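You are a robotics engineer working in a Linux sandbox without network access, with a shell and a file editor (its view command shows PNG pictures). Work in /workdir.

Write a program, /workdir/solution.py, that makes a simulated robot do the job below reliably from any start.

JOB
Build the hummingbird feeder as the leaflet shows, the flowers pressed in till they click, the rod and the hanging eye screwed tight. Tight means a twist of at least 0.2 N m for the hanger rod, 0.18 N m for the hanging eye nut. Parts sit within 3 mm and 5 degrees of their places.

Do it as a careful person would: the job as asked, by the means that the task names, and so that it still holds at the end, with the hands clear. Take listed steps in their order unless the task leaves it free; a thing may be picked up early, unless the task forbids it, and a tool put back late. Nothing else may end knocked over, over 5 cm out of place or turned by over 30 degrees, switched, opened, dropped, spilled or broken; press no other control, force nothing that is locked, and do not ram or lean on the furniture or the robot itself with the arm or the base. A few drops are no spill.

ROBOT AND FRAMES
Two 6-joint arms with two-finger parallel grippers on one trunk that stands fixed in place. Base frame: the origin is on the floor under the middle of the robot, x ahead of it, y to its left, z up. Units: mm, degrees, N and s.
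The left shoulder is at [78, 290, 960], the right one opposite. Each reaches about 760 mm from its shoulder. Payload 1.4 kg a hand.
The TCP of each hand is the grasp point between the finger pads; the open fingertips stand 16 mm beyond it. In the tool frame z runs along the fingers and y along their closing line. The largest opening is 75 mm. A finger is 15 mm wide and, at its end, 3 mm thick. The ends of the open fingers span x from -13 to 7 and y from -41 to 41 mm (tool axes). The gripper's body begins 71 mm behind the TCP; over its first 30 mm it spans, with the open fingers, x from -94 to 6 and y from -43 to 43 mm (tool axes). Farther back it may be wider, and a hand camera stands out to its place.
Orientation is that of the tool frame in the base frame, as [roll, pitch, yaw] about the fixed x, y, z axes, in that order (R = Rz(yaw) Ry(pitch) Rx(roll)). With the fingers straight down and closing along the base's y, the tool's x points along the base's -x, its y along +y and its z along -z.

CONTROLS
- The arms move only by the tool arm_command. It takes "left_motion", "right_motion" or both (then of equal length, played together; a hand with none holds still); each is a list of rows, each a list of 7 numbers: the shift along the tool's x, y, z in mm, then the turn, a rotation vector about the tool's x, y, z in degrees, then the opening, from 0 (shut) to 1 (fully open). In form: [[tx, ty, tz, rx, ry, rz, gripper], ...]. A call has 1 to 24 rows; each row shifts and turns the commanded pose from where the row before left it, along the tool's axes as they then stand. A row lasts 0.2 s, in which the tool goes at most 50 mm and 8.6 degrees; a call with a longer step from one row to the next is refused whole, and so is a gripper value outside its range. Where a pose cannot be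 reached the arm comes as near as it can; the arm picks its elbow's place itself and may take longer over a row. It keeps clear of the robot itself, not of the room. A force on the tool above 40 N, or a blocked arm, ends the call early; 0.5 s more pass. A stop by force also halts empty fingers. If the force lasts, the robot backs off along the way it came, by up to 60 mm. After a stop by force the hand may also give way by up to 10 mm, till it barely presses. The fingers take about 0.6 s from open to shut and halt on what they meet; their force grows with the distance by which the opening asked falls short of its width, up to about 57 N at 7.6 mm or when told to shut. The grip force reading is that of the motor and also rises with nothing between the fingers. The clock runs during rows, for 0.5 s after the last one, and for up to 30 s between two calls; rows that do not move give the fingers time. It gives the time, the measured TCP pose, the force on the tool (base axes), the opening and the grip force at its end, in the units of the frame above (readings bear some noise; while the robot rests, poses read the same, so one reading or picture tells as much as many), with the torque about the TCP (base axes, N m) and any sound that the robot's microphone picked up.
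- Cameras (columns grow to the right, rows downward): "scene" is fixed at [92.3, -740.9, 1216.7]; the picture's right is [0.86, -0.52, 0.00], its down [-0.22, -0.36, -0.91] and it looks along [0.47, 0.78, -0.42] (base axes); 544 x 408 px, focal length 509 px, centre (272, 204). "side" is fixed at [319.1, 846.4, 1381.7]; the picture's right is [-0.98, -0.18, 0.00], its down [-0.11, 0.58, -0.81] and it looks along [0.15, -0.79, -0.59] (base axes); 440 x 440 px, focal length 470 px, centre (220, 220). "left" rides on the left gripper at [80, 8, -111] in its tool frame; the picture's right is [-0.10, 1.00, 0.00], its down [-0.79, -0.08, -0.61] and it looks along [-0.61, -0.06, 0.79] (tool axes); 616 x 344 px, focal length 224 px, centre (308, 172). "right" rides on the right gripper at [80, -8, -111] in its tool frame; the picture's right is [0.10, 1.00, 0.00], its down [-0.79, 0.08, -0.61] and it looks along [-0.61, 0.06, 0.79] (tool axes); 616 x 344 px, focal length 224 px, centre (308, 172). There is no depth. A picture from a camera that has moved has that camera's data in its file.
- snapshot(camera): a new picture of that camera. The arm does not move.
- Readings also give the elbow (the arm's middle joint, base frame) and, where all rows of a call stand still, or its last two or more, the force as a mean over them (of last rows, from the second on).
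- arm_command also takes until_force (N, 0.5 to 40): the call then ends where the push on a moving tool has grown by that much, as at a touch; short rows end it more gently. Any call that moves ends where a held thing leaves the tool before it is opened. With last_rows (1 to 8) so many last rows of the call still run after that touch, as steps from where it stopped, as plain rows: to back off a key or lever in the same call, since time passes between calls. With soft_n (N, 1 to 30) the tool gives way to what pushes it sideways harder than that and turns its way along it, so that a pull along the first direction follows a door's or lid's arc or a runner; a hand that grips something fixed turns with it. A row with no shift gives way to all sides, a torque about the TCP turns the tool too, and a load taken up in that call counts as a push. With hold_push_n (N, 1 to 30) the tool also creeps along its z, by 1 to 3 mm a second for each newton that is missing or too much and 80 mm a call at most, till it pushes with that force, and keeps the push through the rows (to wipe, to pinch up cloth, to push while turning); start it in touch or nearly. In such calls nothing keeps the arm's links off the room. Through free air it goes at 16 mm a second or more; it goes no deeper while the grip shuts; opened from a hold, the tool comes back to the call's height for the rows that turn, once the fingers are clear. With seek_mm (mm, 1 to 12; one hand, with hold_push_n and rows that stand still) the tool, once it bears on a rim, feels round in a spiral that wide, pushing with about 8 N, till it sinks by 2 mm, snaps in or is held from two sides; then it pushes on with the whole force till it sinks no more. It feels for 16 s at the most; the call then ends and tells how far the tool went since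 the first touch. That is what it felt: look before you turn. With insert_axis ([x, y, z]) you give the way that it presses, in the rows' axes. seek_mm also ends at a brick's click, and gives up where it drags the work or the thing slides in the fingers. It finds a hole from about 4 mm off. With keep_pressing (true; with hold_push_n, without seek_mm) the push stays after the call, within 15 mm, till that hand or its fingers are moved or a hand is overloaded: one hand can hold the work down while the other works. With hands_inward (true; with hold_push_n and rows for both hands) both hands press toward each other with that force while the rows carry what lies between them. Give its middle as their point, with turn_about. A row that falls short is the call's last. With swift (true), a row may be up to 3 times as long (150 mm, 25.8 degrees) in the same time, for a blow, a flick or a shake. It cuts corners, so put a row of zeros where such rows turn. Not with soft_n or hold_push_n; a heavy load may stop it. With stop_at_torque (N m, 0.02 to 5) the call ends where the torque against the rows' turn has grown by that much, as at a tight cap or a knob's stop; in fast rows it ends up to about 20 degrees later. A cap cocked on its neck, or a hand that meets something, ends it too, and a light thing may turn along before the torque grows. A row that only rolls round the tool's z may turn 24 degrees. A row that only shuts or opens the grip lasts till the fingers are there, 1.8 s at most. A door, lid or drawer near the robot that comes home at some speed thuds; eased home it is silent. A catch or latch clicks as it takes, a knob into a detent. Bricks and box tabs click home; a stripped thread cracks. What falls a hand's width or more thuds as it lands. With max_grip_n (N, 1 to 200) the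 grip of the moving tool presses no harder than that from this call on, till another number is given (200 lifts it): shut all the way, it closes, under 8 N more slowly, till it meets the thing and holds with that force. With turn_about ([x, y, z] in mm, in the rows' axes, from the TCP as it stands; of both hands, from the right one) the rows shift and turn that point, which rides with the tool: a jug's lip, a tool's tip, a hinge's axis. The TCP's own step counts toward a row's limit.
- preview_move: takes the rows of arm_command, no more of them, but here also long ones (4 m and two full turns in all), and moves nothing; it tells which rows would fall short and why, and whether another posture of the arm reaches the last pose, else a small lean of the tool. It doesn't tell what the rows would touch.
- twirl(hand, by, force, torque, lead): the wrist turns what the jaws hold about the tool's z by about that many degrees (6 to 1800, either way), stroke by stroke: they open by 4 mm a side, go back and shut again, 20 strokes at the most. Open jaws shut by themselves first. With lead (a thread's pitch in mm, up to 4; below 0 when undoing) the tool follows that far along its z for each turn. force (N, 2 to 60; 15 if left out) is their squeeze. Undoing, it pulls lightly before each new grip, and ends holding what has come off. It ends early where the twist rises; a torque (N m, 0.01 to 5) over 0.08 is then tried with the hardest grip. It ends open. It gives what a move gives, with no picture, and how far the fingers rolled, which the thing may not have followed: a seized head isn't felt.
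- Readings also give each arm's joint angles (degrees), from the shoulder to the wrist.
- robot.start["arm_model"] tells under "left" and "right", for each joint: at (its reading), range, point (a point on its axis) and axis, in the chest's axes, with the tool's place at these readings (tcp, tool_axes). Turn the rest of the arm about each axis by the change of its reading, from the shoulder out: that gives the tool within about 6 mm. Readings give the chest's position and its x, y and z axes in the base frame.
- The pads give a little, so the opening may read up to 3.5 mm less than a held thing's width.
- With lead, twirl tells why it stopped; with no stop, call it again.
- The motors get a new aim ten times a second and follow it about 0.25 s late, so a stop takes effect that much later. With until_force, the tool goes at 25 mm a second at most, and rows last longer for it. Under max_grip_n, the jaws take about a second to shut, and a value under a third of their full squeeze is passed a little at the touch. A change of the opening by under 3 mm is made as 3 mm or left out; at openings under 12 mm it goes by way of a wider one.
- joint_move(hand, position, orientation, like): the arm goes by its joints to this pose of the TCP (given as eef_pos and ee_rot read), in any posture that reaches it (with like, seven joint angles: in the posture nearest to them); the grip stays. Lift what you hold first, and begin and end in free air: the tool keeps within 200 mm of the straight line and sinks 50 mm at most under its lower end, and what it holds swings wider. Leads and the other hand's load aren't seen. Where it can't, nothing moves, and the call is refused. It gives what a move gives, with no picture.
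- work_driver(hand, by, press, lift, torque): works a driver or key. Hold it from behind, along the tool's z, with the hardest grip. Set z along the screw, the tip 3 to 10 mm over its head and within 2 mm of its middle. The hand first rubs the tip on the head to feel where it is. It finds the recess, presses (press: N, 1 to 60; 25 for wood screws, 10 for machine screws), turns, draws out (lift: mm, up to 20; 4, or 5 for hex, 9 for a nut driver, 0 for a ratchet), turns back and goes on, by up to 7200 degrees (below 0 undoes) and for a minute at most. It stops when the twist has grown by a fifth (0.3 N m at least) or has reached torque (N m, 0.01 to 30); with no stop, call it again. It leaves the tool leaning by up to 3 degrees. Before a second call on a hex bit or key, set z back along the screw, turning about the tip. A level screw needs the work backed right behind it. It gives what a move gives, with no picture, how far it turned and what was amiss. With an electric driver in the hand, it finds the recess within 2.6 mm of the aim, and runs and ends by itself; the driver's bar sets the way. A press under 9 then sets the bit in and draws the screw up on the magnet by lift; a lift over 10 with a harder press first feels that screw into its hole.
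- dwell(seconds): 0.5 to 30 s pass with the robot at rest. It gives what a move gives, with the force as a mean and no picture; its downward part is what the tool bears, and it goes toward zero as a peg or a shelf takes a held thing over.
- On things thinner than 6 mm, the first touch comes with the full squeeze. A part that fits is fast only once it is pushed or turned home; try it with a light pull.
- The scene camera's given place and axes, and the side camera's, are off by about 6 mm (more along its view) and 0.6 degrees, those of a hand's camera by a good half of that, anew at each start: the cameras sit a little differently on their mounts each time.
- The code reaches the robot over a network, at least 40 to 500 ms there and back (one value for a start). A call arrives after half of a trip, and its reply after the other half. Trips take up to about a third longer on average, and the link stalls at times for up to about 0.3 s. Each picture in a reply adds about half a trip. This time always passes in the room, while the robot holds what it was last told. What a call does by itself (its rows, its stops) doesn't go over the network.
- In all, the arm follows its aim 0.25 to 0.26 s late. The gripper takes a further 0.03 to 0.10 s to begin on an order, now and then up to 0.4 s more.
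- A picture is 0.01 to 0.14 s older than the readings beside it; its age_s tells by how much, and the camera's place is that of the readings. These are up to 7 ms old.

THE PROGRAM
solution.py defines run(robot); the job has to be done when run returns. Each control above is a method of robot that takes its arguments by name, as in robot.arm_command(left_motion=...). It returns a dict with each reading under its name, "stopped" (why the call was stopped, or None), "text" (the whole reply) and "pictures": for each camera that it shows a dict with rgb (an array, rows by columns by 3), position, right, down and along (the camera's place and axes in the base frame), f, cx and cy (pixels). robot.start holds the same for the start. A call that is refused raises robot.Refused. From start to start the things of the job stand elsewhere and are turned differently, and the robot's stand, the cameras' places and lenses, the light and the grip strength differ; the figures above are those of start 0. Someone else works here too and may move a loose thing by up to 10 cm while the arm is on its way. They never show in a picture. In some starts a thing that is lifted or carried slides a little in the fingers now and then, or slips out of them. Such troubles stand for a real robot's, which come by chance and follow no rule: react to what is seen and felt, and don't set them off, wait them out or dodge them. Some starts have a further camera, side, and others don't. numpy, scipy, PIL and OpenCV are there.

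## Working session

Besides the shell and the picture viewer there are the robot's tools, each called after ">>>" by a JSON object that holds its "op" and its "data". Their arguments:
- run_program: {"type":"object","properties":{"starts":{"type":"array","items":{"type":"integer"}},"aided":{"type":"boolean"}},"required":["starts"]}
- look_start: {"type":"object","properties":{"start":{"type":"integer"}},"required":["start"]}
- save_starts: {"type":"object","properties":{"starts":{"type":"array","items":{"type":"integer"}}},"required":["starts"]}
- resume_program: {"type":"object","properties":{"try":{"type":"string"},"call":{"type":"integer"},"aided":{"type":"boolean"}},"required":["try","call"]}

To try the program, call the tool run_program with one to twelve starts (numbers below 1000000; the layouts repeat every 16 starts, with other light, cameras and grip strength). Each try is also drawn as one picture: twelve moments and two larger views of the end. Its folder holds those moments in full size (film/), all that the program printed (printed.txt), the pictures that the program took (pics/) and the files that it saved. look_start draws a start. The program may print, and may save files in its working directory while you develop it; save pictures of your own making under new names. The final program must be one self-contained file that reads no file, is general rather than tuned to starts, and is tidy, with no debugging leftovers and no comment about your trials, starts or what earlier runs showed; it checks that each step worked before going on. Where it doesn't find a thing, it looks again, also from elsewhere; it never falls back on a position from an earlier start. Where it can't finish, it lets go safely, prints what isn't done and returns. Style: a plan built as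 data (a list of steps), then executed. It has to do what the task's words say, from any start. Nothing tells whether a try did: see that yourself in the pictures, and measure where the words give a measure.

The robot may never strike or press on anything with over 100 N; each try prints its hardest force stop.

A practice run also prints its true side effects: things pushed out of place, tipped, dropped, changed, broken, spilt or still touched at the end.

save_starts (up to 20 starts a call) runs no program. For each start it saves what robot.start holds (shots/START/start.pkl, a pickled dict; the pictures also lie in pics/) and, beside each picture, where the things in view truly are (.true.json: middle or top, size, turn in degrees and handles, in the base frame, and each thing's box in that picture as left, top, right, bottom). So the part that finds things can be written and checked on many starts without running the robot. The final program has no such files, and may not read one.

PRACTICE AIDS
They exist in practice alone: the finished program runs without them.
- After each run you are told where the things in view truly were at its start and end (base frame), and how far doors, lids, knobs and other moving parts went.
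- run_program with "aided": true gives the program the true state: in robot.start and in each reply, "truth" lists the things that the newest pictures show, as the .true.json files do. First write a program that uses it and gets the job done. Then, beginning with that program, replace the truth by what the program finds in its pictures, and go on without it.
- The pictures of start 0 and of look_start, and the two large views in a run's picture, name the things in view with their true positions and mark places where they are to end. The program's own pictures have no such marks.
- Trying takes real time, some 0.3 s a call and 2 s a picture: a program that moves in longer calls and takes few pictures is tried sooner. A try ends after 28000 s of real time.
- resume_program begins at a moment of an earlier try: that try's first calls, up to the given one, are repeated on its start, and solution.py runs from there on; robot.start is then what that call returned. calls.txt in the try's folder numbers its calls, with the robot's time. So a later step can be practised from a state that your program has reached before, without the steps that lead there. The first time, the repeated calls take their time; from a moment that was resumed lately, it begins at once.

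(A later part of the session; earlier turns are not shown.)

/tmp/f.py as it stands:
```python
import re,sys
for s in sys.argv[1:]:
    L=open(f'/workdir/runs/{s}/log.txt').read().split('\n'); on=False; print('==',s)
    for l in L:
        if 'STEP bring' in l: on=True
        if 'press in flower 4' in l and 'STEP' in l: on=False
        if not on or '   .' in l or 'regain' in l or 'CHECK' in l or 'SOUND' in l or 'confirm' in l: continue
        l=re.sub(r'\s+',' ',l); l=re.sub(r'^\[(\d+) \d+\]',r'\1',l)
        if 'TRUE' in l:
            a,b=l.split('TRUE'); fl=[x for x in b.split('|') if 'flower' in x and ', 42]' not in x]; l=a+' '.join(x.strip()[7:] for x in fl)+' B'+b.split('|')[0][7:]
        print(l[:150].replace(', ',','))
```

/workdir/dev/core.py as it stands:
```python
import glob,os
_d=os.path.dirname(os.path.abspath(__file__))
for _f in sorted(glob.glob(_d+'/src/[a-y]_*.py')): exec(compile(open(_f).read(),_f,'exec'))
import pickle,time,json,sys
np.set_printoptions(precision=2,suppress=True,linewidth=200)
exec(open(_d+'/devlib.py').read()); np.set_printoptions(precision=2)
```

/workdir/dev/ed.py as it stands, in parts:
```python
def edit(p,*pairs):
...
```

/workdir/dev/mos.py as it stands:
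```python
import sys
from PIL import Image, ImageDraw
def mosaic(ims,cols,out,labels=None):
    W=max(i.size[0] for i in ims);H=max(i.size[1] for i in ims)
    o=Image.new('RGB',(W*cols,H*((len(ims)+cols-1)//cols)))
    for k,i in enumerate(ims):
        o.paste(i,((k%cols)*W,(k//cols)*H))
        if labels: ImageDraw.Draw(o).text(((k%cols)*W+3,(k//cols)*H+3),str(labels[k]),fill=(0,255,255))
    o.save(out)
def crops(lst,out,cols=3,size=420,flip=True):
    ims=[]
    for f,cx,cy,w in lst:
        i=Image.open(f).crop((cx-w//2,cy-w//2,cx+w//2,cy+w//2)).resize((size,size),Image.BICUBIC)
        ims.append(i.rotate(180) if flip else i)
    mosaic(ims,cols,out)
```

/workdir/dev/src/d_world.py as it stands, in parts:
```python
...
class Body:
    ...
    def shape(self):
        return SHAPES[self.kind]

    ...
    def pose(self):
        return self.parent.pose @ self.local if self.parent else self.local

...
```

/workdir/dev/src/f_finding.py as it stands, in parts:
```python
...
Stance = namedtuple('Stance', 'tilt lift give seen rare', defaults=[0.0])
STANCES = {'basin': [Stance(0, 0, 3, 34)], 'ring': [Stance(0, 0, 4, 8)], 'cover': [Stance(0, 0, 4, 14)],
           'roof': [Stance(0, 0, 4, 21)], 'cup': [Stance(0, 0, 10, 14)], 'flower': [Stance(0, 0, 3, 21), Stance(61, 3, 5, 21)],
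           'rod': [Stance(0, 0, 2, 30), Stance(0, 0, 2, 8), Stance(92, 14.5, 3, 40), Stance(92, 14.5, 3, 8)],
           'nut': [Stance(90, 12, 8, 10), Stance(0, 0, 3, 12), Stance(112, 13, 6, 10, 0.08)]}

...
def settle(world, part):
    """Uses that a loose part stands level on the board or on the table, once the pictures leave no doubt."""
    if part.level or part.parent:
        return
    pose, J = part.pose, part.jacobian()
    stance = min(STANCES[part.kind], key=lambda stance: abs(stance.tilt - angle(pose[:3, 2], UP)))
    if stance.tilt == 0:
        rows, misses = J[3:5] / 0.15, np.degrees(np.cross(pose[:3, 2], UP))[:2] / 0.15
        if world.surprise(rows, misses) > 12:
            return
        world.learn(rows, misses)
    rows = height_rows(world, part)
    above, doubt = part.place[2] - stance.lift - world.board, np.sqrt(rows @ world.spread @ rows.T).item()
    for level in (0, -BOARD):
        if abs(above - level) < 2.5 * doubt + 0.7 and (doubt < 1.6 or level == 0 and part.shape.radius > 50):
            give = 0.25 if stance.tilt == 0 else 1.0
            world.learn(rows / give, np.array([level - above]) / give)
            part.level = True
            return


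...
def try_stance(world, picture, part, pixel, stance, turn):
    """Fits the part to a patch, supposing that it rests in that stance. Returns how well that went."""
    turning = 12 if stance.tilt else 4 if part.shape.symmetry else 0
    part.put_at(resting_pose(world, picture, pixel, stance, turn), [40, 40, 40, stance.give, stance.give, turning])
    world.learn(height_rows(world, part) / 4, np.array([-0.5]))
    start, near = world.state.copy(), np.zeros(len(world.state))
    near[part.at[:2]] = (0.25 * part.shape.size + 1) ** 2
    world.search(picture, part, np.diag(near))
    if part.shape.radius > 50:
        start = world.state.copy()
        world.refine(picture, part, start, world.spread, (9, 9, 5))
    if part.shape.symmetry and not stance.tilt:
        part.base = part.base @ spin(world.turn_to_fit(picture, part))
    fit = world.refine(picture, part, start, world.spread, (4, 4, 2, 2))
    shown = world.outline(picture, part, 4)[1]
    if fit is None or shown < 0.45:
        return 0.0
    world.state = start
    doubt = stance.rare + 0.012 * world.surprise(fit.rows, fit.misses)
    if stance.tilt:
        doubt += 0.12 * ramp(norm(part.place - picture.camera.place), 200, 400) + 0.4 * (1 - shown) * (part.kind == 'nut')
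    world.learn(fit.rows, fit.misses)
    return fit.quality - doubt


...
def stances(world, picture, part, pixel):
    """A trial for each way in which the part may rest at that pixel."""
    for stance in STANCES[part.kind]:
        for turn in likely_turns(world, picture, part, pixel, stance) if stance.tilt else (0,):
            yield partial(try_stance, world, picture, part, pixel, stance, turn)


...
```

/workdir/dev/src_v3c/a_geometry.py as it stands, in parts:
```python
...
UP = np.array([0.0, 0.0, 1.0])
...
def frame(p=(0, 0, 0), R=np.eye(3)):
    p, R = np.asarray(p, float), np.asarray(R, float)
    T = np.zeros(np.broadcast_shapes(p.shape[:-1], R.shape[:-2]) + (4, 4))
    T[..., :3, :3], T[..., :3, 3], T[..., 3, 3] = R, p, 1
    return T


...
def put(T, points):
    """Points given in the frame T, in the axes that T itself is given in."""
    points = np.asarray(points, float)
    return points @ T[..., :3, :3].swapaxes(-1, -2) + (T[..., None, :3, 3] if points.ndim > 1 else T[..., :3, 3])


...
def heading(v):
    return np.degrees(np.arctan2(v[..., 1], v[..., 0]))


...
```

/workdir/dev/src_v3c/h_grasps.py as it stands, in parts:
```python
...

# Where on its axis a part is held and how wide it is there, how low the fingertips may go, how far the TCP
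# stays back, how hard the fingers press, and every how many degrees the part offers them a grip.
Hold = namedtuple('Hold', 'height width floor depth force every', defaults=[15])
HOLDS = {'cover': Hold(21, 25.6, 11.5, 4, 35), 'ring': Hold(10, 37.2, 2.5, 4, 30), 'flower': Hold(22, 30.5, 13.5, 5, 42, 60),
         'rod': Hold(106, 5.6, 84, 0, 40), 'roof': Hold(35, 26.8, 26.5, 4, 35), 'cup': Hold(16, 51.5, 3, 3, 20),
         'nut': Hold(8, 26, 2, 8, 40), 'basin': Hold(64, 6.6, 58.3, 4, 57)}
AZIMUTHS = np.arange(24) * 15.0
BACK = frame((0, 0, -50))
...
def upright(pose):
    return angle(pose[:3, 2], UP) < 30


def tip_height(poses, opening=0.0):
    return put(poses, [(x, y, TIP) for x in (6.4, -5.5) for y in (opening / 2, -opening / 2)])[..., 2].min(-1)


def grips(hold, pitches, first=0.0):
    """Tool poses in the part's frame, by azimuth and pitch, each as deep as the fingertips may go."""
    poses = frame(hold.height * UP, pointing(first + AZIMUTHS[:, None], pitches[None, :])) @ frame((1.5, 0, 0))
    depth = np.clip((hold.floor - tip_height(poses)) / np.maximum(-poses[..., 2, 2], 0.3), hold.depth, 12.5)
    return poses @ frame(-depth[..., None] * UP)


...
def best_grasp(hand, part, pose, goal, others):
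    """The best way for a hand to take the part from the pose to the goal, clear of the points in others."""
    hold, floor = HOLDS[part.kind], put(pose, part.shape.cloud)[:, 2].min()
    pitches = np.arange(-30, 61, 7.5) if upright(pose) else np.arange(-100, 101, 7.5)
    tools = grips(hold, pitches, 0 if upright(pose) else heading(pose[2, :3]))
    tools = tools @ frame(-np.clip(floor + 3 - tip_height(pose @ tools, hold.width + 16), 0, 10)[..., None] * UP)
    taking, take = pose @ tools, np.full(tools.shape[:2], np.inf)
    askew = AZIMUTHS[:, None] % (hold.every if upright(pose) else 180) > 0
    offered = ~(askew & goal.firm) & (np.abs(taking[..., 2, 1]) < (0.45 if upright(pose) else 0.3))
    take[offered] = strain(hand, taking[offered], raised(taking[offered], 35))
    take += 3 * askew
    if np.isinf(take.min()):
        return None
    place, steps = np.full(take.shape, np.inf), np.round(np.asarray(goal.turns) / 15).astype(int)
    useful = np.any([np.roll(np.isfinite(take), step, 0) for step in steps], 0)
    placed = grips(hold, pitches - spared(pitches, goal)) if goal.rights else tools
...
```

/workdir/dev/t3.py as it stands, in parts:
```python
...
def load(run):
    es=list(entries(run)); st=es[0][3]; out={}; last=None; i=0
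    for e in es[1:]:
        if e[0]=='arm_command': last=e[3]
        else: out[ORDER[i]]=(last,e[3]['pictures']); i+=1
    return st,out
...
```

```bash
cd /workdir/dev; cat > /tmp/a.py <<'E'
import pickle,collections,re,glob
for d,ns in (('016_start7',(438,452,454)),('016_start11',(183,244,279)),('016_start15',(88,))):
    f=open('/workdir/runs/'+d+'/log.pkl','rb')
    while True:
        try: k,n,kw,r,pre=pickle.load(f)
        except EOFError: break
        if n in ns:
            print(d,n,[x for x in r.keys() if not x.startswith(('left_','right_'))],'stopped=',r['stopped'])
            for l in r['text'].split('\n'):
                if not re.match(r'(time|left_|right_|chest)',l): print('   ',l)
E
python3 - < /tmp/a.py; Q=1 ./lg 016_7 430 460
```

```text
016_start7 438 ['stopped', 'text', 'time', 'left hand out of reach, approached as far as the arm can', "left joints allow a turn about the tool's z of", 'chest position', 'chest axes', 'truth', 'pictures'] stopped= None
    left hand out of reach, approached as far as the arm can: row 17 (row 17: the arm would meet the other arm; short by 20.0 mm and 0.0 degrees)
    left joints allow a turn about the tool's z of: [0.0, -110.0]
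016_start7 452 ['stopped', 'text', 'time', 'left hand out of reach, approached as far as the arm can', "left joints allow a turn about the tool's z of", 'chest position', 'chest axes', 'truth', 'pictures'] stopped= None
    left hand out of reach, approached as far as the arm can: row 10 (row 10: joint 4 at its end (1 is at the shoulder); short by 32.0 mm and 3.0 degrees)
    left joints allow a turn about the tool's z of: [40.0, -100.0]
016_start7 454 ['stopped', 'text', 'time', 'left hand out of reach, approached as far as the arm can', "left joints allow a turn about the tool's z of", 'chest position', 'chest axes', 'truth', 'pictures'] stopped= None
    left hand out of reach, approached as far as the arm can: row 1 (row 1: joint 4 at its end (1 is at the shoulder); short by 59.0 mm and 9.0 degrees)
    left joints allow a turn about the tool's z of: [40.0, -100.0]
016_start11 183 ['stopped', 'text', 'time', "left joints allow a turn about the tool's z of", 'chest position', 'chest axes', 'stops so far', 'stopped in row 6 (left hand)', 'truth', 'pictures'] stopped= stopped in row 6 (left hand): the arm was blocked (hand on something outside); the commanded pose is now the measured one
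    left joints allow a turn about the tool's z of: [30.0, -30.0]
    stops so far: 1
    stopped in row 6 (left hand): the arm was blocked (hand on something outside); the commanded pose is now the measured one
016_start11 244 ['stopped', 'text', 'time', "left joints allow a turn about the tool's z of", 'chest position', 'chest axes', 'stops so far', 'stopped in row 6 (left hand)', 'truth', 'pictures'] stopped= stopped in row 6 (left hand): the force on the tool passed its limit at 43 N (the readings are from after the stop); the commanded pose is now the measured one
    left joints allow a turn about the tool's z of: [20.0, -220.0]
    stops so far: 4, the hardest at 43 N
    stopped in row 6 (left hand): the force on the tool passed its limit at 43 N (the readings are from after the stop); the commanded pose is now the measured one
016_start11 279 ['stopped', 'text', 'time', "left joints allow a turn about the tool's z of", 'chest position', 'chest axes', 'stops so far', 'stopped in row 6 (left hand)', 'truth', 'pictures'] stopped= stopped in row 6 (left hand): the force on the tool passed its limit at 42 N (the readings are from after the stop); the commanded pose is now the measured one
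    left joints allow a turn about the tool's z of: [10.0, -230.0]
    stops so far: 5, the hardest at 43 N
    stopped in row 6 (left hand): the force on the tool passed its limit at 42 N (the readings are from after the stop); the commanded pose is now the measured one
016_start15 88 ['stopped', 'text', 'time', "left joints allow a turn about the tool's z of", 'chest position', 'chest axes', 'stopped in row 1 (left hand)', 'truth', 'pictures'] stopped= stopped in row 1 (left hand): the held thing left the tool; the commanded pose is now the measured one
    left joints allow a turn about the tool's z of: [120.0, -110.0]
    stopped in row 1 (left hand): the held thing left the tool; the commanded pose is now the measured one
430 leg 19.0 0.37 [-1.1,-0.7,19.1] 47.62
431 leg 24.0 0.38 [1.5,0.2,20.3] 48.32
435 . study left ring 0.82
435 . study left cover 0.79
435 . study left rod 0.59
435 . study right ring 0.85
435 . study right cover 0.57
435 . study right rod 0.76
435 . seen ['ricoro','ricoro']
436 wrenched 0.18 along 12.0 [397.2,367.1,748.6] TRUE basin [398,374,778] yaw -142 tilt 0 | ring [0,0,47] yaw -114 tilt 0 | rod [0,0,126] yaw -106 tilt 0
437 CHECKPOINT 11
437 STEP screw the hanger rod tight True
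437 . move left [624.9,256.4,863.0] 35.0 spare 1.84
439 confirm roof 0.98 [668.3,258.3,747.1] 0.08
439 fetch roof [668.3,258.3,747.1] ('left',(5.5),38)
439 . move right [250.0,-380.0,990.0] 0.0 spare 22.7
440 . move left [629.6,258.4,829.8] 37.56 spare 7.59
442 . study left roof 0.97
444 . study left roof 0.96
448 missed 0.0
449 TROUBLE Could not slide the rain roof onto the rod: the fingers missed the roof.
451 . move left [250.0,420.0,990.0] 0.0 spare 2.0
452 . move right [250.0,-380.0,990.0] 0.0 spare 55.0
453 . move left [325.9,348.7,930.0] 35.0 spare 31.35
455 . study left ring 0.83
455 . study left cover 0.58
455 . study left rod 0.7
455 . move left [624.5,256.1,862.8] 35.0 spare 5.44
457 . study left ring 0.84
457 . study left rod 0.73
457 . study left cover 0.62
457 . move left [330.0,370.0,1000.0] 0.0 spare 55.0
459 . study left ring 0.85
459 . study left rod 0.77
459 . study left cover 0.57
459 . move left [470.0,300.0,975.0] 12.0 spare 10.24
```

```bash
cd /workdir/dev; for s in 0 3 4 6 7 11; do echo == $s; grep "took flower" ../runs/016_start$s/log.txt | sed 's/  */ /g'; done; python3 /tmp/f.py 016_start11 | cut -c1-260 | head -40
```

```text
== 0
[108 213] took flower 29.0 [-0.3, 0.3, -1.1, -0.7, -1.2, -0.2]
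[139 267] took flower 29.0 [-0.1, -0.2, -0.4, 0.7, 0.5, -0.1]
[168 322] took flower 29.0 [-1.3, 0.4, -1.5, -0.6, -0.9, 0.5]
[323 567] took flower 28.7 [1.4, -0.8, 2.5, 2.5, 0.8, -0.5]
[458 780] took flower 28.7 [0.7, 0.1, 0.7, 0.1, 1.0, -0.3]
[547 913] took flower 28.3 [-0.9, -0.2, 1.0, 1.2, -0.9, -0.2]
[563 944] took flower 28.7 [-0.9, 0.4, 0.3, -1.2, -0.9, -0.8]
== 3
[115 203] took flower 28.5 [3.1, 0.0, -2.9, 2.7, -1.5, -3.6]
[211 349] took flower 28.3 [4.8, -3.4, -0.8, 9.8, -0.3, -0.9]
[254 411] took flower 28.3 [5.7, -1.9, 3.2, 5.8, 2.7, 1.0]
[369 556] took flower 28.6 [2.6, 0.0, -0.0, 0.7, 0.2, 0.1]
[388 596] took flower 28.9 [6.8, -0.0, 2.1, -0.2, 3.7, 0.3]
[589 882] took flower 28.1 [-1.5, 0.1, 2.9, -0.1, 0.2, 0.2]
== 4
[83 138] took flower 29.0 [1.6, 0.5, -0.9, -0.5, 2.2, 3.4]
[125 198] took flower 28.9 [-0.3, -0.0, -0.8, 0.3, 2.3, -0.1]
[166 250] took flower 29.0 [-0.1, 0.4, -0.7, -0.9, 0.3, -0.0]
[201 299] took flower 28.6 [-3.4, 0.1, 0.5, 0.0, -1.3, 0.3]
[217 326] took flower 29.0 [-0.4, -0.1, -0.1, 0.5, 0.2, 0.6]
== 6
[122 182] took flower 28.6 [0.3, 0.3, 0.6, -0.5, -0.9, -0.1]
[152 222] took flower 29.0 [0.8, -0.4, 0.2, 1.4, 0.2, -0.0]
[337 458] took flower 29.0 [-1.2, 0.4, -1.5, -1.6, 0.3, 0.1]
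[425 584] took flower 28.6 [4.6, 0.2, -0.6, -0.2, -0.2, -0.2]
[531 718] took flower 28.6 [0.3, -0.6, 4.7, 2.2, 4.5, 0.6]
== 7
[117 206] took flower 29.0 [1.2, -0.9, 1.0, 1.7, 1.6, -0.3]
[154 261] took flower 28.3 [1.3, 1.2, -0.5, -5.0, -3.0, -1.3]
[170 292] took flower 29.0 [-0.5, 0.0, 0.2, -0.3, -1.4, -0.7]
[208 350] took flower 29.0 [-1.3, 0.0, -1.5, -0.1, -0.9, -0.3]
[239 405] took flower 28.7 [-1.7, -3.1, -0.8, 6.9, -1.9, -4.0]
[257 439] took flower 29.0 [-0.6, -0.0, 1.2, 0.1, -1.3, -0.2]
== 11
[92 148] took flower 28.8 [-0.7, -0.3, 1.3, 1.4, -1.0, -0.2]
[129 203] took flower 28.1 [8.4, -0.2, 0.0, 0.1, 1.7, -0.5]
[337 448] took flower 29.2 [-0.5, 0.6, -2.0, -0.7, -0.5, 0.6]
[368 487] took flower 29.2 [-3.5, -0.1, -2.4, 0.6, -1.8, -0.1]
[403 534] took flower 28.8 [-3.6, 0.2, -0.4, -0.5, -2.0, 0.3]
== 016_start11
81 STEP bring the feeder within easy reach True
83 fetch flower [385.9,216.4,749.0] ('left',np.float64(1.4),0)
92 took flower 28.8 [-0.7,-0.3,1.3,1.4,-1.0,-0.2]
99 aim 7.7 [0.2,1.1,0.1] tilt 2.48 ricoricoflfl
102 aim 8.48 [0.3,0.5,-0.1] tilt 3.22 ricoricoflfl
106 dipped -2.75 aside 1.21 tilt 2.75 [-38,21,47] yaw 14 tilt 4 B[488,180,778] yaw -99 tilt 0 
110 dipped -5.24 aside 0.64 tilt 4.1 [-37,21,44] yaw 14 tilt 4 B[488,180,778] yaw -99 tilt 0 
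111 press 22 snap -0.23 1.56
116 released True 1.03 0.97 1.66 -0.43 True  B[488,180,778] yaw -99 tilt 0 
116 STEP press in flower 1 True
118 fetch flower [357.7,-66.7,737.0] ('left',np.float64(3.0),18)
129 took flower 28.1 [8.4,-0.2,0.0,0.1,1.7,-0.5]
135 aim 10.72 [-0.1,1.6,0.4] tilt 1.89 ricorifl
138 aim 11.23 [2.6,4.3,0.1] tilt 2.37 ricoricofl
141 aim 11.81 [-1.8,-3.3,-0.1] tilt 2.5 ricorifl
144 aim 11.24 [0.4,-1.2,-0.4] tilt 2.97 ricorifl
147 aim 11.01 [2.5,2.2,-0.3] tilt 3.42 ricoricofl
150 aim 11.81 [-0.9,1.6,0.7] tilt 4.17 ricoricofl
154 dipped 2.0 aside 4.92 tilt 3.16 [-16,-38,50] yaw -179 tilt 7 B[489,180,778] yaw -99 tilt 0 
158 dipped 2.19 aside 4.11 tilt 3.3 [-16,-38,50] yaw -179 tilt 7 B[489,180,778] yaw -99 tilt 0 
162 dipped 2.03 aside 4.45 tilt 2.23 [-19,-36,50] yaw -180 tilt 6 B[490,181,778] yaw -99 tilt 0 
166 aim 8.02 [-3.6,-2.2,0.7] tilt 2.46 ricorifl
169 aim 7.05 [0.0,0.5,0.1] tilt 2.46 ricorifl
173 dipped -5.03 aside 1.83 tilt 1.86 [-27,-36,43] yaw 177 tilt 2 B[490,181,778] yaw -99 tilt 0 
174 press 22 2.73 1.91
177 press 30 2.72 1.86
180 press 37 3.1 1.87
183 STOPPED stopped in row 6 (left hand): the arm was blocked (hand on something outside); the commanded pose is now the measured one
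183 press 45 1.58 2.92
189 aim -1.46 [-0.8,0.5,0.4] tilt 1.33 ricorifl
192 aim 0.13 [1.0,-0.7,-0.5] tilt 1.03 ricorifl
195 aim 3.17 [0.7,-0.4,-0.3] tilt 0.84 ricorifl
199 dipped -4.4 aside 1.33 tilt 2.07 [-29,-34,43] yaw 171 tilt 3 B[486,177,778] yaw -98 tilt 0 
200 press 22 3.58 1.98
203 press 30 3.91 1.77
206 STOPPED stopped in row 7 (left hand): the arm was blocked (hand on something outside); the commanded pose is now the measured one
206 press 37 3.01 1.66
209 STOPPED stopped in row 6 (left hand): the arm was blocked (hand on something outside); the commanded pose is now the measured one
209 press 45 2.2 2.41
```

```bash
cd /workdir/dev; grep -h "left the tool" -B3 ../runs/01[456]_start*/log.txt | sed 's/  */ /g; s/np.float64//g' | cut -c1-150; echo; Q=1 ./lg 016_5 70 92
```

```text
[82 120] . study left rod 0.9
[82 120] took rod 5.0 [0.7, -0.2, -0.5, 0.1, -0.1, -0.1]
[82 120] . move left [431.6, 211.9, 938.2] 44.68 spare 2.0
[83 124] STOPPED stopped in row 6 (left hand): the held thing left the tool; the commanded pose is now the measured one
--
[87 126] . study left cover 0.87
[87 126] took basin 6.5 [-1.3, 0.8, 4.4, -0.1, -1.0, -0.5]
[87 126] . move left [442.0, 491.2, 851.2] 6.51 spare 2.0
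[88 127] STOPPED stopped in row 1 (left hand): the held thing left the tool; the commanded pose is now the measured one
--
[300 487] . study left roof 0.96
[300 487] took roof 26.5 [1.2, -0.2, -0.9, 0.1, 0.7, -0.1]
[300 487] . move left [444.2, 497.0, 999.9] 23.16 spare 2.0
[301 490] STOPPED stopped in row 6 (left hand): the held thing left the tool; the commanded pose is now the measured one
--
[391 650] . move left [473.0, -44.1, 833.6] 22.49 spare 6.88
[393 654] . study left roof 0.98
[395 656] . study left roof 0.99
[398 662] STOPPED stopped in row 7 (left hand): the held thing left the tool; the commanded pose is now the measured one

70 released True 1.31 0.64 0.16 -0.12 True TRUE basin [427,220,778] yaw -90 tilt 0 | ring [1,1,47] yaw 92 tilt 0
70 CHECKPOINT 4
70 STEP put the perch ring on the cover True
70 CHECKPOINT 5
70 STEP bring the feeder within easy reach True
70 . move right [371.3,-206.3,885.4] 35.0 spare 38.7
72 confirm rod 0.95 [450.3,-185.4,748.6] 0.0
72 . study right ring 0.69
72 . study right cover 0.44
72 . study right cup 0.88
72 . study right nut 0.79
72 fetch rod [451.3,-184.8,746.6] ('left',(36.9),45)
72 relay rod left 3.86 0.1 [340.8,463.5,748.1] True
72 . move right [250.0,-380.0,990.0] 0.0 spare 42.69
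73 move left [425.6,-159.0,886.9] 45.0 spare -2.63
75 . study left rod 0.92
77 . study left rod 0.86
82 . study left rod 0.9
82 took rod 5.0 [2.0,0.7,-0.5,-0.5,-0.3,0.0]
82 . move left [341.9,464.1,882.1] 44.69 spare 2.0
84 . study left rod 0.89
84 . study left ring 0.0
88 SOUND heard: thud
88 . move left [264.0,420.2,887.4] 35.0 spare 9.31
90 confirm rod 0.0 [335.8,459.9,746.2] 1.91
90 . study left ring 0.77
90 . study left cover 0.6
90 . study left roof 1.0
90 . study left flower 0.86
90 . study left flower 0.82
90 . move left [288.5,391.3,885.6] 22.0 spare 28.71
92 confirm rod 0.0 [337.5,458.7,746.9] 1.77
92 . study left ring 0.78
92 . study left cover 0.72
92 . study left roof 0.95
92 . study left flower 0.94
92 . study left flower 0.82
92 . study left flower 0.78
92 . move left [534.8,288.5,888.1] 10.0 spare 5.0
```

```bash
cd /workdir/dev; cat dv.py; cat fake.py
```

```text
from core import *
from mos import *
NAME={'basin':'nectar basin','cover':'feeder cover','ring':'perch ring','roof':'feeder rain roof','cup':'ant moat cup','rod':'hanger rod','nut':'hanging eye nut','flower':'flower port'}
def truth(s):
    th={}
    for f in glob.glob(f'/workdir/shots/{s%16}/pics/*.true.json'):
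        for t in json.load(open(f))['things']: th[(t['name'],tuple(t['centre']))]=t
    return list(th.values())
def errors(w,th):
    G=np.eye(4)
    for it in range(3):
        o={}; X=[]
        for n,p in w.parts.items():
            if not p.known: o[n]=None; continue
            c0=put(p.pose,p.shape.middle); c=put(G,c0); ts=[t for t in th if t['name']==NAME[p.kind]]
            if not ts: continue
            t=min(ts,key=lambda t:norm(c-t['centre'])); o[n]=np.r_[c-t['centre'],angle(p.pose[:3,2],UP)-t['tilt']]
            if p.kind in('basin','ring','cover','rod','roof') and norm(o[n][:2])<50: X.append((c0,t['centre']))
        if len(X)<2: break
        a,b=np.array(X).transpose(1,0,2); u,v=a-a.mean(0),b-b.mean(0); y=np.degrees(np.arctan2(np.cross(u,v)[:,2].sum(),(u*v)[:,:2].sum()))
        G=frame(b.mean(0))@spin(y)@frame(-a.mean(0))
    w.G=G
    return o
def draw(w,pic,bodies=None,k=2,box=None):
    im=cv2.resize((255*(pic.rgb/255)**.75).astype(np.uint8),None,fx=k,fy=k,interpolation=cv2.INTER_CUBIC)
    for b in bodies or w.things():
        o,_=w.outline(pic,b,3)
        for p in pic.pixel(put(inv(pic.camera.pose)@b.pose,o.points)): cv2.circle(im,tuple(((p+.5)*k).astype(int).tolist()),1 if k>2 else 0,(0,255,255),-1)
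    im=Image.fromarray(im)
    return im.crop([int(v*k) for v in box]) if box is not None else im
def world_for(st):
    w=World(); A={h:Arm(w,st,h) for h in ('left','right')}
    for n in PARTS: w.parts[n]=Body(w,None,np.eye(4),[0]*6,n.split()[0])
    return w,A
def entries(run):
    f=open(f'/workdir/runs/{run}/log.pkl','rb')
    while True:
        try: yield pickle.load(f)
        except EOFError: return
class Replay:
    Refused=RuntimeError
    def __init__(s,run): s.it=entries(run); s.start=next(s.it)[3]
    def __getattr__(s,k):
        def call(**kw):
            e=next(s.it); assert e[0]==k,(e[0],k); return e[3]
        return call
def snaps(run):
    for e in entries(run):
        if e[0]=='snapshot' and e[4] is not None:
            b=loads(e[4]); h=getattr(b,e[2]['camera']); yield e[1],b,h,Picture(h.camera,e[3]['pictures'][h.side])
def snap(run,n):
    for e in entries(run):
        if e[0]=='snapshot' and e[4] is not None and e[1]>=n:
            b=loads(e[4]); h=getattr(b,e[2]['camera']); return b,h,Picture(h.camera,e[3]['pictures'][h.side])
def crop(w,pic,point,r,k,bodies=None):
    u=pic.pixel(put(inv(pic.camera.pose),point)); return draw(w,pic,bodies,k=k,box=(*(u-r),*(u+r)))
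def show(items,cols=2,k=1.0,around_=None,r=90):
    ims=[];lab=[]
    for run,n in items:
        b,h,p=snap(run.replace('_','_start'),n); lab.append(f'{run} {n} {h.side}')
        ims.append(crop(b.world,p,around_(b),r,k) if around_ else draw(b.world,p,k=k))
    mosaic(ims,cols,'/tmp/c.png',lab)
def held(b):
    p=(b.left.held or b.right.held); return put(p.pose,p.shape.middle)
def zoom(items,point=held,mm=45,px=380,cols=4,after=False):
    ims=[];lab=[]
    for run,n in items:
        b,h,p=snap(run.replace('_','_start'),n); P=point(b); r=mm*p.f/put(inv(p.camera.pose),P)[2]
        if after: b.study(p,b.built()+[x.held for x in b.hands if x.held])
        lab.append(f'{run} {n} {h.side}'); ims.append(crop(b.world,p,P,r,px/2/r).resize((px,px)))
    mosaic(ims,cols,'/tmp/c.png',lab)
Looker.trace=Hand.trace=lambda *a,**k:None
def replay(run,n0,n1,at=None,quiet=True):
    """re-runs the filter from snapshot n0 with the present code"""
    b=None; Q=[]
    for e in entries(run.replace('_','_start')):
        if e[1]<n0: continue
        if e[1]>n1: break
        if b is None:
            if e[0]!='snapshot' or e[4] is None: continue
            b=loads(e[4]); part=b.left.held or b.right.held
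        if e[0]=='arm_command':
            for a in b.hands: a.read(e[3])
        elif e[2]['camera']!='scene':
            h=getattr(b,e[2]['camera']); p=Picture(h.camera,e[3]['pictures'][h.side]); b.study(p,b.built()); Q.append((h is part.parent,b.world.track(p,part,1.5)))
        else:
            m=min([Mount(part,k) for k in range(4)] if part.kind=='flower' else [Mount(part)],key=lambda m:m.aside); T=e[3]['truth']; B=[t for t in T if t['name']==NAME['basin']][0]['centre']
            t=min([t for t in T if t['name']==NAME[part.kind]],key=lambda t:norm(np.subtract(t['centre'],B)-(put(part.pose,part.shape.middle)-put(b.basin.pose,b.basin.shape.middle))))
            d=put(part.pose,part.shape.middle)-put(b.basin.pose,b.basin.shape.middle)-np.subtract(t['centre'],B)
            print(f"  {run} {e[1]} h {m.height-m.seat.mouth:.1f} aside {m.aside:.1f} tilt {m.tilt:.0f}/{t['tilt']} truez {t['centre'][2]-744:.0f} err",d.round(1))
    Q=np.array(Q); print(run,'own',Q[Q[:,0]>0,1].mean().round(2),'other',Q[Q[:,0]==0,1].mean().round(2))
from dv import *
import traceback,core
Looker.trace=Hand.trace=core._tr
class Fake:
    Refused=RuntimeError
    def __init__(s,n):
        s.start=pickle.load(open(f'/workdir/shots/{n}/start.pkl','rb')); s.k={h:Chain(s.start,h) for h in ('left','right')}; s.q={h:k.zero.copy() for h,k in s.k.items()}; s.T={h:k.tool for h,k in s.k.items()}; s.c=dict(s.q); s.t=0; s.w={h:75. for h in s.k}; s.b=None
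    def reading(s):
        r=dict(time=s.t,stopped=None,text='',truth=[])
        for h,k in s.k.items():
            T=k.links(s.q[h])[0]; r.update({h+'_eef_pos':T[:3,3],h+'_ee_rot':Rotation.from_matrix(T[:3,:3]).as_euler('xyz',degrees=True),h+'_joint angles':np.insert(s.q[h],2,0),h+'_grip_width':s.w[h],h+'_contact_force':[0,0,0],h+'_ft_torque':[0,0,0],h+'_finger_force':0})
        return r
    def arm_command(s,**kw):
        for h,k in s.k.items():
            for row in kw.get(h+'_motion',[]):
                assert norm(np.array(row[:3]))<(150 if kw.get('swift') else 50) and norm(np.array(row[3:6]))<(25.8 if kw.get('swift') else 8.6),row
                s.T[h]=s.T[h]@frame(row[:3],rot(row[3:6])); s.c[h]=k.solve(s.T[h],s.c[h])[0]; L=k.loads(s.q[h]); f=FRICTION[0]+FRICTION[1]*abs(L)
                s.q[h]=np.clip(s.q[h],s.c[h]-SAG*L-f,s.c[h]-SAG*L+f); s.t+=.2; s.w[h]=row[6]*75
        s.t+=.7; return s.reading()
    def snapshot(s,camera): s.t+=.3; return dict(text='',pictures={camera:s.start['pictures'][camera]})
def placed(n):
    F=Fake(n); b=Builder(F); th=truth(n); fl=[t for t in th if t['name']==NAME['flower']]
    for name,p in b.parts.items():
        ts=fl[int(name[-1])-1:][:1] if p.kind=='flower' else [t for t in th if t['name']==NAME[p.kind]]
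        if not ts: continue
        t=ts[0]; R=rot(t['yaw']*UP)@rot((t['tilt'],0,0))
        for k,P in pickle.load(open('/workdir/dev/layouts.pkl','rb'))[n].items():
            if k.split()[0]==p.kind!='nut' and norm(put(P,p.shape.middle)-t['centre'])<12 and abs(angle(P[:3,2],UP)-t['tilt'])<10: R=P[:3,:3]
        p.put_at(frame(t['centre']-R@p.shape.middle,R),[1]*6); p.known=True
    return F,b
def dry(n,path,show=False):
    """runs an experiment on the kinematic fake, without pictures"""
    import core,os
    F,b=placed(n); os.makedirs(f'/tmp/fake/start{n}',exist_ok=True); os.chdir(f'/tmp/fake/start{n}'); g=vars(core); g['START']=n; exec(open('/workdir/dev/'+path).read(),g)
    R=Rec(F); R.b=b; b.robot=R; t0=time.process_time()
    for h in b.hands: h.robot=R
    for p in b.parts.values(): p.sure=True
    K=type(b); K.study=lambda s,pic,parts:[p for p in parts if p.known]
    def ov(s,h,wanted=None):
        h.picture()
        for p in s.world.things(): p.sure=True
    K.overview=ov; World.track=lambda *a,**k:.8; World.turn_to_fit=lambda *a:0.; Rec.mark=lambda s,name:s.say('CHECKPOINT',name)
    sf=Hand.set_fingers
    def set_fingers(s,w,force=None):
        if w==0:
            d,w=min([(norm(put(p.pose,H[p.kind].height*UP)-s.pose[:3,3]),H[p.kind].width-1) for p in b.world.things() for H in (HOLDS,KNOBS) if p.kind in H])
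        return sf(s,w,force)
    Hand.set_fingers=set_fingers; Hand.lead_for=lambda s,q,f,point=None:np.zeros(6)
    pr=Hand.press
    def press(s,point,force): pr(s,point,force); s.sounds+='snap'*(force>20)
    Hand.press=press; Hand.twist=property(lambda s:.4*any(p.fitted and p.kind in THREADED and Mount(p).height<.6 and norm(put(p.pose,KNOBS[p.kind].height*UP)-s.pose[:3,3])<15 for p in b.world.things()))
    def most(s):
        J=s.chain.jacobian(s.q)[1]; lag=J@(-J[2]/np.radians(1000)/STIFFNESS); return min(105/norm(lag[:3]),18/norm(lag[3:]))
    Hand.most_push=most
    st=K.start_thread
    def start_thread(s,h,m):
        pose=h.pose; st(s,h,m); h.line(raised(h.pose,pose[2,3]-h.pose[2,3])); return True
    K.start_thread=start_thread
    g['fresh']=lambda robot:(R,b); g['resume']=lambda robot,path:(R,b); g['run'](F)
    t=open('log.txt').read(); L=t.split('\n')
    return '\n'.join(l for l in L if show and '      .' not in l or any(k in l for k in KEYS))+('\n'+t[-500:] if 'Traceback' in t and 'gave up' not in t else '')+f'\n== {n} {F.t:.0f}s cpu {time.process_time()-t0:.0f}'
KEYS=os.environ.get('KEYS','TROUBLE,relay,stroke ').split(',')
def _d(n): return dry(int(n),sys.argv[1],n.startswith('0') and len(n)>1)
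if __name__=='__main__':
    from multiprocessing import Pool
    with Pool(2,maxtasksperchild=1) as P:
        for o in P.imap(_d,sys.argv[2:]): sys.stdout.write(o+'\n')
```

```bash
cd /workdir/dev; cat > /tmp/e.py <<'E'
from ed import edit
edit('h_grasps.py',
 ("""# Where on its axis a part is held and how wide it is there, how low the fingertips may go, how far the TCP
# stays back, how hard the fingers press, and every how many degrees the part offers them a grip.
Hold = namedtuple('Hold', 'height width floor depth force every', defaults=[15])
HOLDS = {'cover': Hold(21, 25.6, 11.5, 4, 35), 'ring': Hold(10, 37.2, 2.5, 4, 30), 'flower': Hold(22, 30.5, 13.5, 5, 42, 60),
         'rod': Hold(106, 5.6, 84, 0, 40), 'roof': Hold(35, 26.8, 26.5, 4, 35), 'cup': Hold(16, 51.5, 3, 3, 20),
         'nut': Hold(8, 26, 2, 8, 40), 'basin': Hold(64, 6.6, 58.3, 4, 57)}
""","""# Where on its axis a part is held and how wide it is there, how low the fingertips may go, how far the TCP stays
# back, how hard the fingers press, every how many degrees the part offers them a grip, and how far the TCP lies beside it.
Hold = namedtuple('Hold', 'height width floor depth force every beside', defaults=[15, 1.5])
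HOLDS = {'cover': Hold(21, 25.6, 11.5, 4, 35), 'ring': Hold(10, 37.2, 2.5, 4, 30), 'flower': Hold(22, 30.5, 13.5, 5, 42, 60, 3.5),
         'rod': Hold(106, 5.6, 84, 0, 40), 'roof': Hold(35, 26.8, 26.5, 4, 35), 'cup': Hold(16, 51.5, 3, 3, 20),
         'nut': Hold(8, 26, 2, 8, 40), 'basin': Hold(64, 6.6, 58.3, 4, 57)}
STEM_HOLD = Hold(9, 16, -np.inf, 12, 25, beside=0)

# How uncertain a hand's camera is about the distance of a small part in that hand, and how much it usually errs.
MISJUDGED = {'flower': (1.5, -1.8), 'nut': (1.5, 0.0)}
"""),
 ("""def tip_height(""","""def on_its_head(part):
    return part.kind == 'flower' and part.pose[2, 2] < -0.8


def hold_for(part):
    return STEM_HOLD if on_its_head(part) else HOLDS[part.kind]


def tip_height("""),
 ("@ frame((1.5, 0, 0))","@ frame((hold.beside, 0, 0))"),
 ("""    hold, floor = HOLDS[part.kind], put(pose, part.shape.cloud)[:, 2].min()
    pitches = np.arange(-30, 61, 7.5) if upright(pose) else np.arange(-100, 101, 7.5)
    tools = grips(hold, pitches, 0 if upright(pose) else heading(pose[2, :3]))
""","""    hold, floor = hold_for(part), put(pose, part.shape.cloud)[:, 2].min()
    pitches = np.arange(-30, 61, 7.5) if upright(pose) else np.arange(-100, 101, 7.5) + 180 * on_its_head(part)
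    tools = grips(hold, pitches, 0 if upright(pose) else heading(pose[2, :3]))
"""),
 ("hold.every if upright(pose) else 180","hold.every if abs(pose[2, 2]) > 0.87 else 180"),
)
edit('f_finding.py',
 ("""           'roof': [Stance(0, 0, 4, 21)], 'cup': [Stance(0, 0, 10, 14)], 'flower': [Stance(0, 0, 3, 21), Stance(61, 3, 5, 21)],
""","""           'roof': [Stance(0, 0, 4, 21)], 'cup': [Stance(0, 0, 10, 14)],
           'flower': [Stance(0, 0, 3, 21), Stance(61, 3, 5, 21), Stance(180, 23.3, 3, 21)],
"""),
 ("""    if stance.tilt == 0:
        rows, misses = J[3:5] / 0.15, np.degrees(np.cross(pose[:3, 2], UP))[:2] / 0.15
""","""    lying = stance.tilt % 180 > 0
    if not lying:
        rows, misses = J[3:5] / 0.15, np.degrees(np.cross(pose[:3, 2], UP))[:2] * np.sign(pose[2, 2]) / 0.15
"""),
 ("give = 0.25 if stance.tilt == 0 else 1.0","give = 1.0 if lying else 0.25"),
 ("""    turning = 12 if stance.tilt else 4 if part.shape.symmetry else 0
""","""    lying = stance.tilt % 180 > 0
    turning = 12 if lying else 4 if part.shape.symmetry else 0
"""),
 ("if part.shape.symmetry and not stance.tilt:","if part.shape.symmetry and not lying:"),
 ("""    if stance.tilt:
        doubt +=""","""    if stance.tilt:
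        doubt +="""),
 ("if stance.tilt else (0,):","if stance.tilt % 180 else (0,):"),
)
E
python3 - < /tmp/e.py; cat ed.py; cat nuts.py | head -40; grep -n "flower" ../runs/016_start{0,6,3}/log.txt | grep -i "confirm\|TROUBLE\|fetch" | sed 's/  */ /g; s/np.float64//g; s/..\/runs\/016_//; s/\/log.txt:[0-9]*:/ /' | cut -c1-130 | head -90
```

```text
def edit(p,*pairs):
    p='/workdir/dev/'+(p if '/' in p else 'src/'+p); s=open(p).read()
    for x in pairs:
        if len(x)==2:
            assert x[0] in s,x[0]; s=s.replace(*x)
        else:
            i=s.index(x[0]); j=s.index(x[1],i) if x[1] else len(s); s=s[:i]+x[2]+s[j:]
    open(p,'w').write(s)
from dv import *
import core
D=pickle.load(open('/workdir/dev/cache/nut.pkl','rb'))
V=[];last={}
for o in D:
    b=loads(o[2]); h=getattr(b,o[3]); key=(o[0],o[3]); c=h.camera.place
    if any(norm(c-x)<25 and norm(y-o[5])<5 for x,y in last.get(key,[])) or o[-1]>345: continue
    last.setdefault(key,[]).append((c,o[5])); V.append(o)
def evaluate(V,verbose=False):
    R=[]
    for s,n,pre,side,data,c,tilt,d in V:
        b=loads(pre); w=b.world; h=getattr(b,side); p=Picture(h.camera,data); part=b.parts['nut']; part.known=part.sure=False
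        true,ghost,wrong,has=0,0,0,0
        for pixel,point in patches(w,p,part):
            near=norm((point-c)[:2])<30; has|=near
            for t in stances(w,p,part,pixel):
                st=(part.base,w.state.copy(),w.spread.copy()); q=t(); m=put(part.pose,part.shape.middle)
                if near and (tilt>45)==(t.args[-2].tilt>45) and norm((m-c)[:2])<16: true=max(true,q)
                elif near: wrong=max(wrong,q)
                else: ghost=max(ghost,q)
                part.base,w.state,w.spread=st
        R.append((s,n,d,tilt,has,true,wrong,ghost))
    return np.array(R)
def report(R):
    for lo,hi in ((0,215),(215,275),(275,345)):
        k=(R[:,2]>lo)&(R[:,2]<=hi); X=R[k]; H=X[X[:,4]>0]
        print(lo,hi,len(X),'patch',X[:,4].mean().round(2),'true q',np.percentile(H[:,5],[5,15,30,50,80]).round(2),'wrong',np.percentile(H[:,6],[50,90,100]).round(2),'ghost',np.percentile(X[:,7],[50,90,100]).round(2))
def tiles(V,px=150,cols=10):
    ims=[];lab=[];Q=[]
    for s,n,pre,side,data,c,tilt,d in V:
        b=loads(pre); w=b.world; h=getattr(b,side); p=Picture(h.camera,data); part=b.parts['nut']; part.known=part.sure=False
        best=(0,None); ghost=0
        for pixel,point in patches(w,p,part):
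            near=norm((point-c)[:2])<40
            for t in stances(w,p,part,pixel):
                st=(part.base,w.state.copy(),w.spread.copy()); q=t()
                if near and q>best[0]: best=(q,(part.base,w.state.copy()))
                if not near: ghost=max(ghost,q)
                part.base,w.state,w.spread=st
        P=c
start0 [100 195] confirm flower 0.91 [387.5, 158.7, 748.7] 0.09
start0 [100 195] fetch flower [387.9, 158.3, 747.8] ('left', (1.2), 0)
start0 [129 247] confirm flower 0.89 [349.9, 51.0, 739.1] 0.05
start0 [129 247] fetch flower [349.9, 51.1, 739.1] ('left', (1.2), 0)
start0 [157 297] confirm flower 0.69 [385.2, -4.0, 748.1] 0.04
start0 [157 297] fetch flower [385.2, -4.0, 748.1] ('left', (1.2), 0)
start0 [297 511] TROUBLE Could not press in flower 3: the flower does not go in.
start0 [312 543] confirm flower 0.77 [385.5, -3.6, 748.6] 2.12
start0 [312 543] fetch flower [386.1, -4.1, 748.7] ('left', (1.2), 0)
start0 [432 723] TROUBLE Could not press in flower 3: the flower does not go in.
start0 [447 756] confirm flower 0.78 [387.6, -4.6, 751.0] 2.23
start0 [447 756] fetch flower [388.4, -4.9, 751.0] ('left', (1.2), 0)
start0 [539 898] confirm flower 0.75 [638.9, 212.5, 748.8] 0.15
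start0 [539 898] fetch flower [638.9, 212.5, 748.8] ('left', (7.6), 30)
start0 [555 930] confirm flower 0.9 [554.9, 74.3, 751.0] 0.91
start0 [555 930] fetch flower [556.1, 73.7, 748.8] ('left', (2.6), 23)
start6 [114 166] confirm flower 0.96 [474.4, 260.1, 748.1] 0.08
start6 [114 166] fetch flower [474.6, 259.6, 748.1] ('left', (3.2), 15)
start6 [143 206] confirm flower 0.95 [426.2, 79.1, 748.1] 0.05
start6 [143 206] fetch flower [426.1, 79.1, 747.9] ('left', (1.2), 0)
start6 [281 356] TROUBLE Could not press in flower 2: the flower does not go in.
start6 [296 383] confirm flower 0.98 [424.4, 79.9, 751.0] 1.94
start6 [296 383] fetch flower [425.0, 79.6, 751.1] ('left', (1.2), 0)
start6 [298 387] TROUBLE Could not press in flower 2: the flower is not where it was.
start6 [306 401] confirm flower 0.0 [424.9, 79.6, 751.1] 0.05
start6 [312 412] fetch flower [465.6, 8.8, 741.6] ('left', (1.5), 8)
start6 [319 427] TROUBLE Could not press in flower 2: the fingers missed the flower.
start6 [328 442] confirm flower 0.99 [516.5, 251.5, 747.6] 0.03
start6 [328 442] fetch flower [516.5, 251.5, 747.5] ('left', (1.2), 0)
start6 [372 496] confirm flower 0.0 [465.2, 6.5, 735.7] 0.01
start6 [374 500] confirm flower 0.0 [465.2, 6.4, 735.6] 0.01
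start6 [386 518] confirm flower 0.45 [480.0, -0.3, 735.1] 0.17
start6 [386 518] fetch flower [480.0, -0.3, 735.1] ('left', (2.0), 15)
start6 [390 524] TROUBLE Could not press in flower 3: the flower is not where it was.
start6 [399 542] confirm flower 0.48 [478.0, 1.3, 738.1] 0.05
start6 [399 542] fetch flower [478.0, 1.3, 738.1] ('left', (1.9), 0)
start6 [408 557] TROUBLE Could not press in flower 3: the fingers missed the flower.
start6 [417 572] confirm flower 0.94 [580.6, 307.1, 747.1] 0.06
start6 [417 572] fetch flower [580.6, 307.1, 747.1] ('left', (2.0), 15)
start6 [493 650] confirm flower 0.0 [492.3, 1.3, 737.2] 0.06
start6 [499 660] confirm flower 0.42 [480.9, -0.0, 736.3] 0.68
start6 [506 672] confirm flower 0.57 [480.9, -9.3, 735.1] 0.96
start6 [506 672] fetch flower [480.9, -9.3, 735.1] ('left', (2.1), 15)
start6 [511 682] TROUBLE Could not press in flower 4: the flower is not where it was.
start6 [520 698] confirm flower 0.6 [482.4, -7.9, 733.1] 2.02
start6 [520 698] fetch flower [482.4, -7.9, 733.1] ('left', (1.8), 0)
start6 [690 888] TROUBLE Could not press in flower 4: the flower does not go in.
start6 [705 916] confirm flower 0.61 [486.0, -12.5, 728.8] 2.91
start6 [705 916] fetch flower [486.2, -13.5, 728.8] ('left', (2.0), 15)
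start6 [710 925] TROUBLE Could not press in flower 4: the flower is not where it was.
start6 [719 941] confirm flower 0.63 [487.0, -13.6, 728.6] 0.06
start6 [719 941] fetch flower [487.0, -13.6, 728.6] ('left', (2.0), 15)
start6 [722 948] TROUBLE Could not press in flower 4: the flower is not where it was.
start3 [107 187] confirm flower 0.9 [356.2, 175.5, 740.8] 61.93
start3 [107 187] fetch flower [356.6, 175.2, 740.2] ('left', (2.8), 25)
start3 [182 286] confirm flower 0.96 [375.1, -58.0, 746.2] 0.01
start3 [182 286] fetch flower [375.1, -57.9, 746.3] ('left', (1.3), 0)
start3 [192 310] TROUBLE Could not press in flower 2: the fingers missed the flower.
start3 [200 325] confirm flower 1.0 [375.0, -58.1, 746.3] 0.02
start3 [200 325] fetch flower [375.0, -58.1, 746.3] ('left', (1.3), 0)
start3 [244 392] confirm flower 1.0 [460.1, 204.9, 746.0] 0.02
start3 [244 392] fetch flower [460.1, 204.9, 746.0] ('left', (1.3), 0)
start3 [360 535] confirm flower 0.85 [667.0, 8.7, 748.7] 0.04
start3 [360 535] fetch flower [670.0, 7.6, 746.3] ('left', (66.1), 53)
start3 [378 578] confirm flower 0.99 [436.8, 39.0, 747.2] 1.36
start3 [378 578] fetch flower [437.1, 39.0, 747.1] ('left', (1.4), 0)
start3 [538 778] TROUBLE Could not press in flower 4: the flower does not go in.
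start3 [553 807] confirm flower 0.0 [440.7, 42.6, 749.4] 0.69
start3 [561 824] confirm flower 0.73 [464.1, 28.9, 748.6] 62.14
start3 [561 824] fetch flower [463.9, 28.7, 748.8] None
start3 [570 846] TROUBLE Could not press in flower 4: the fingers missed the flower.
start3 [579 863] confirm flower 1.0 [468.5, 16.1, 746.9] 64.31
start3 [579 863] fetch flower [468.3, 15.6, 747.0] ('left', (4.7), 25)
```

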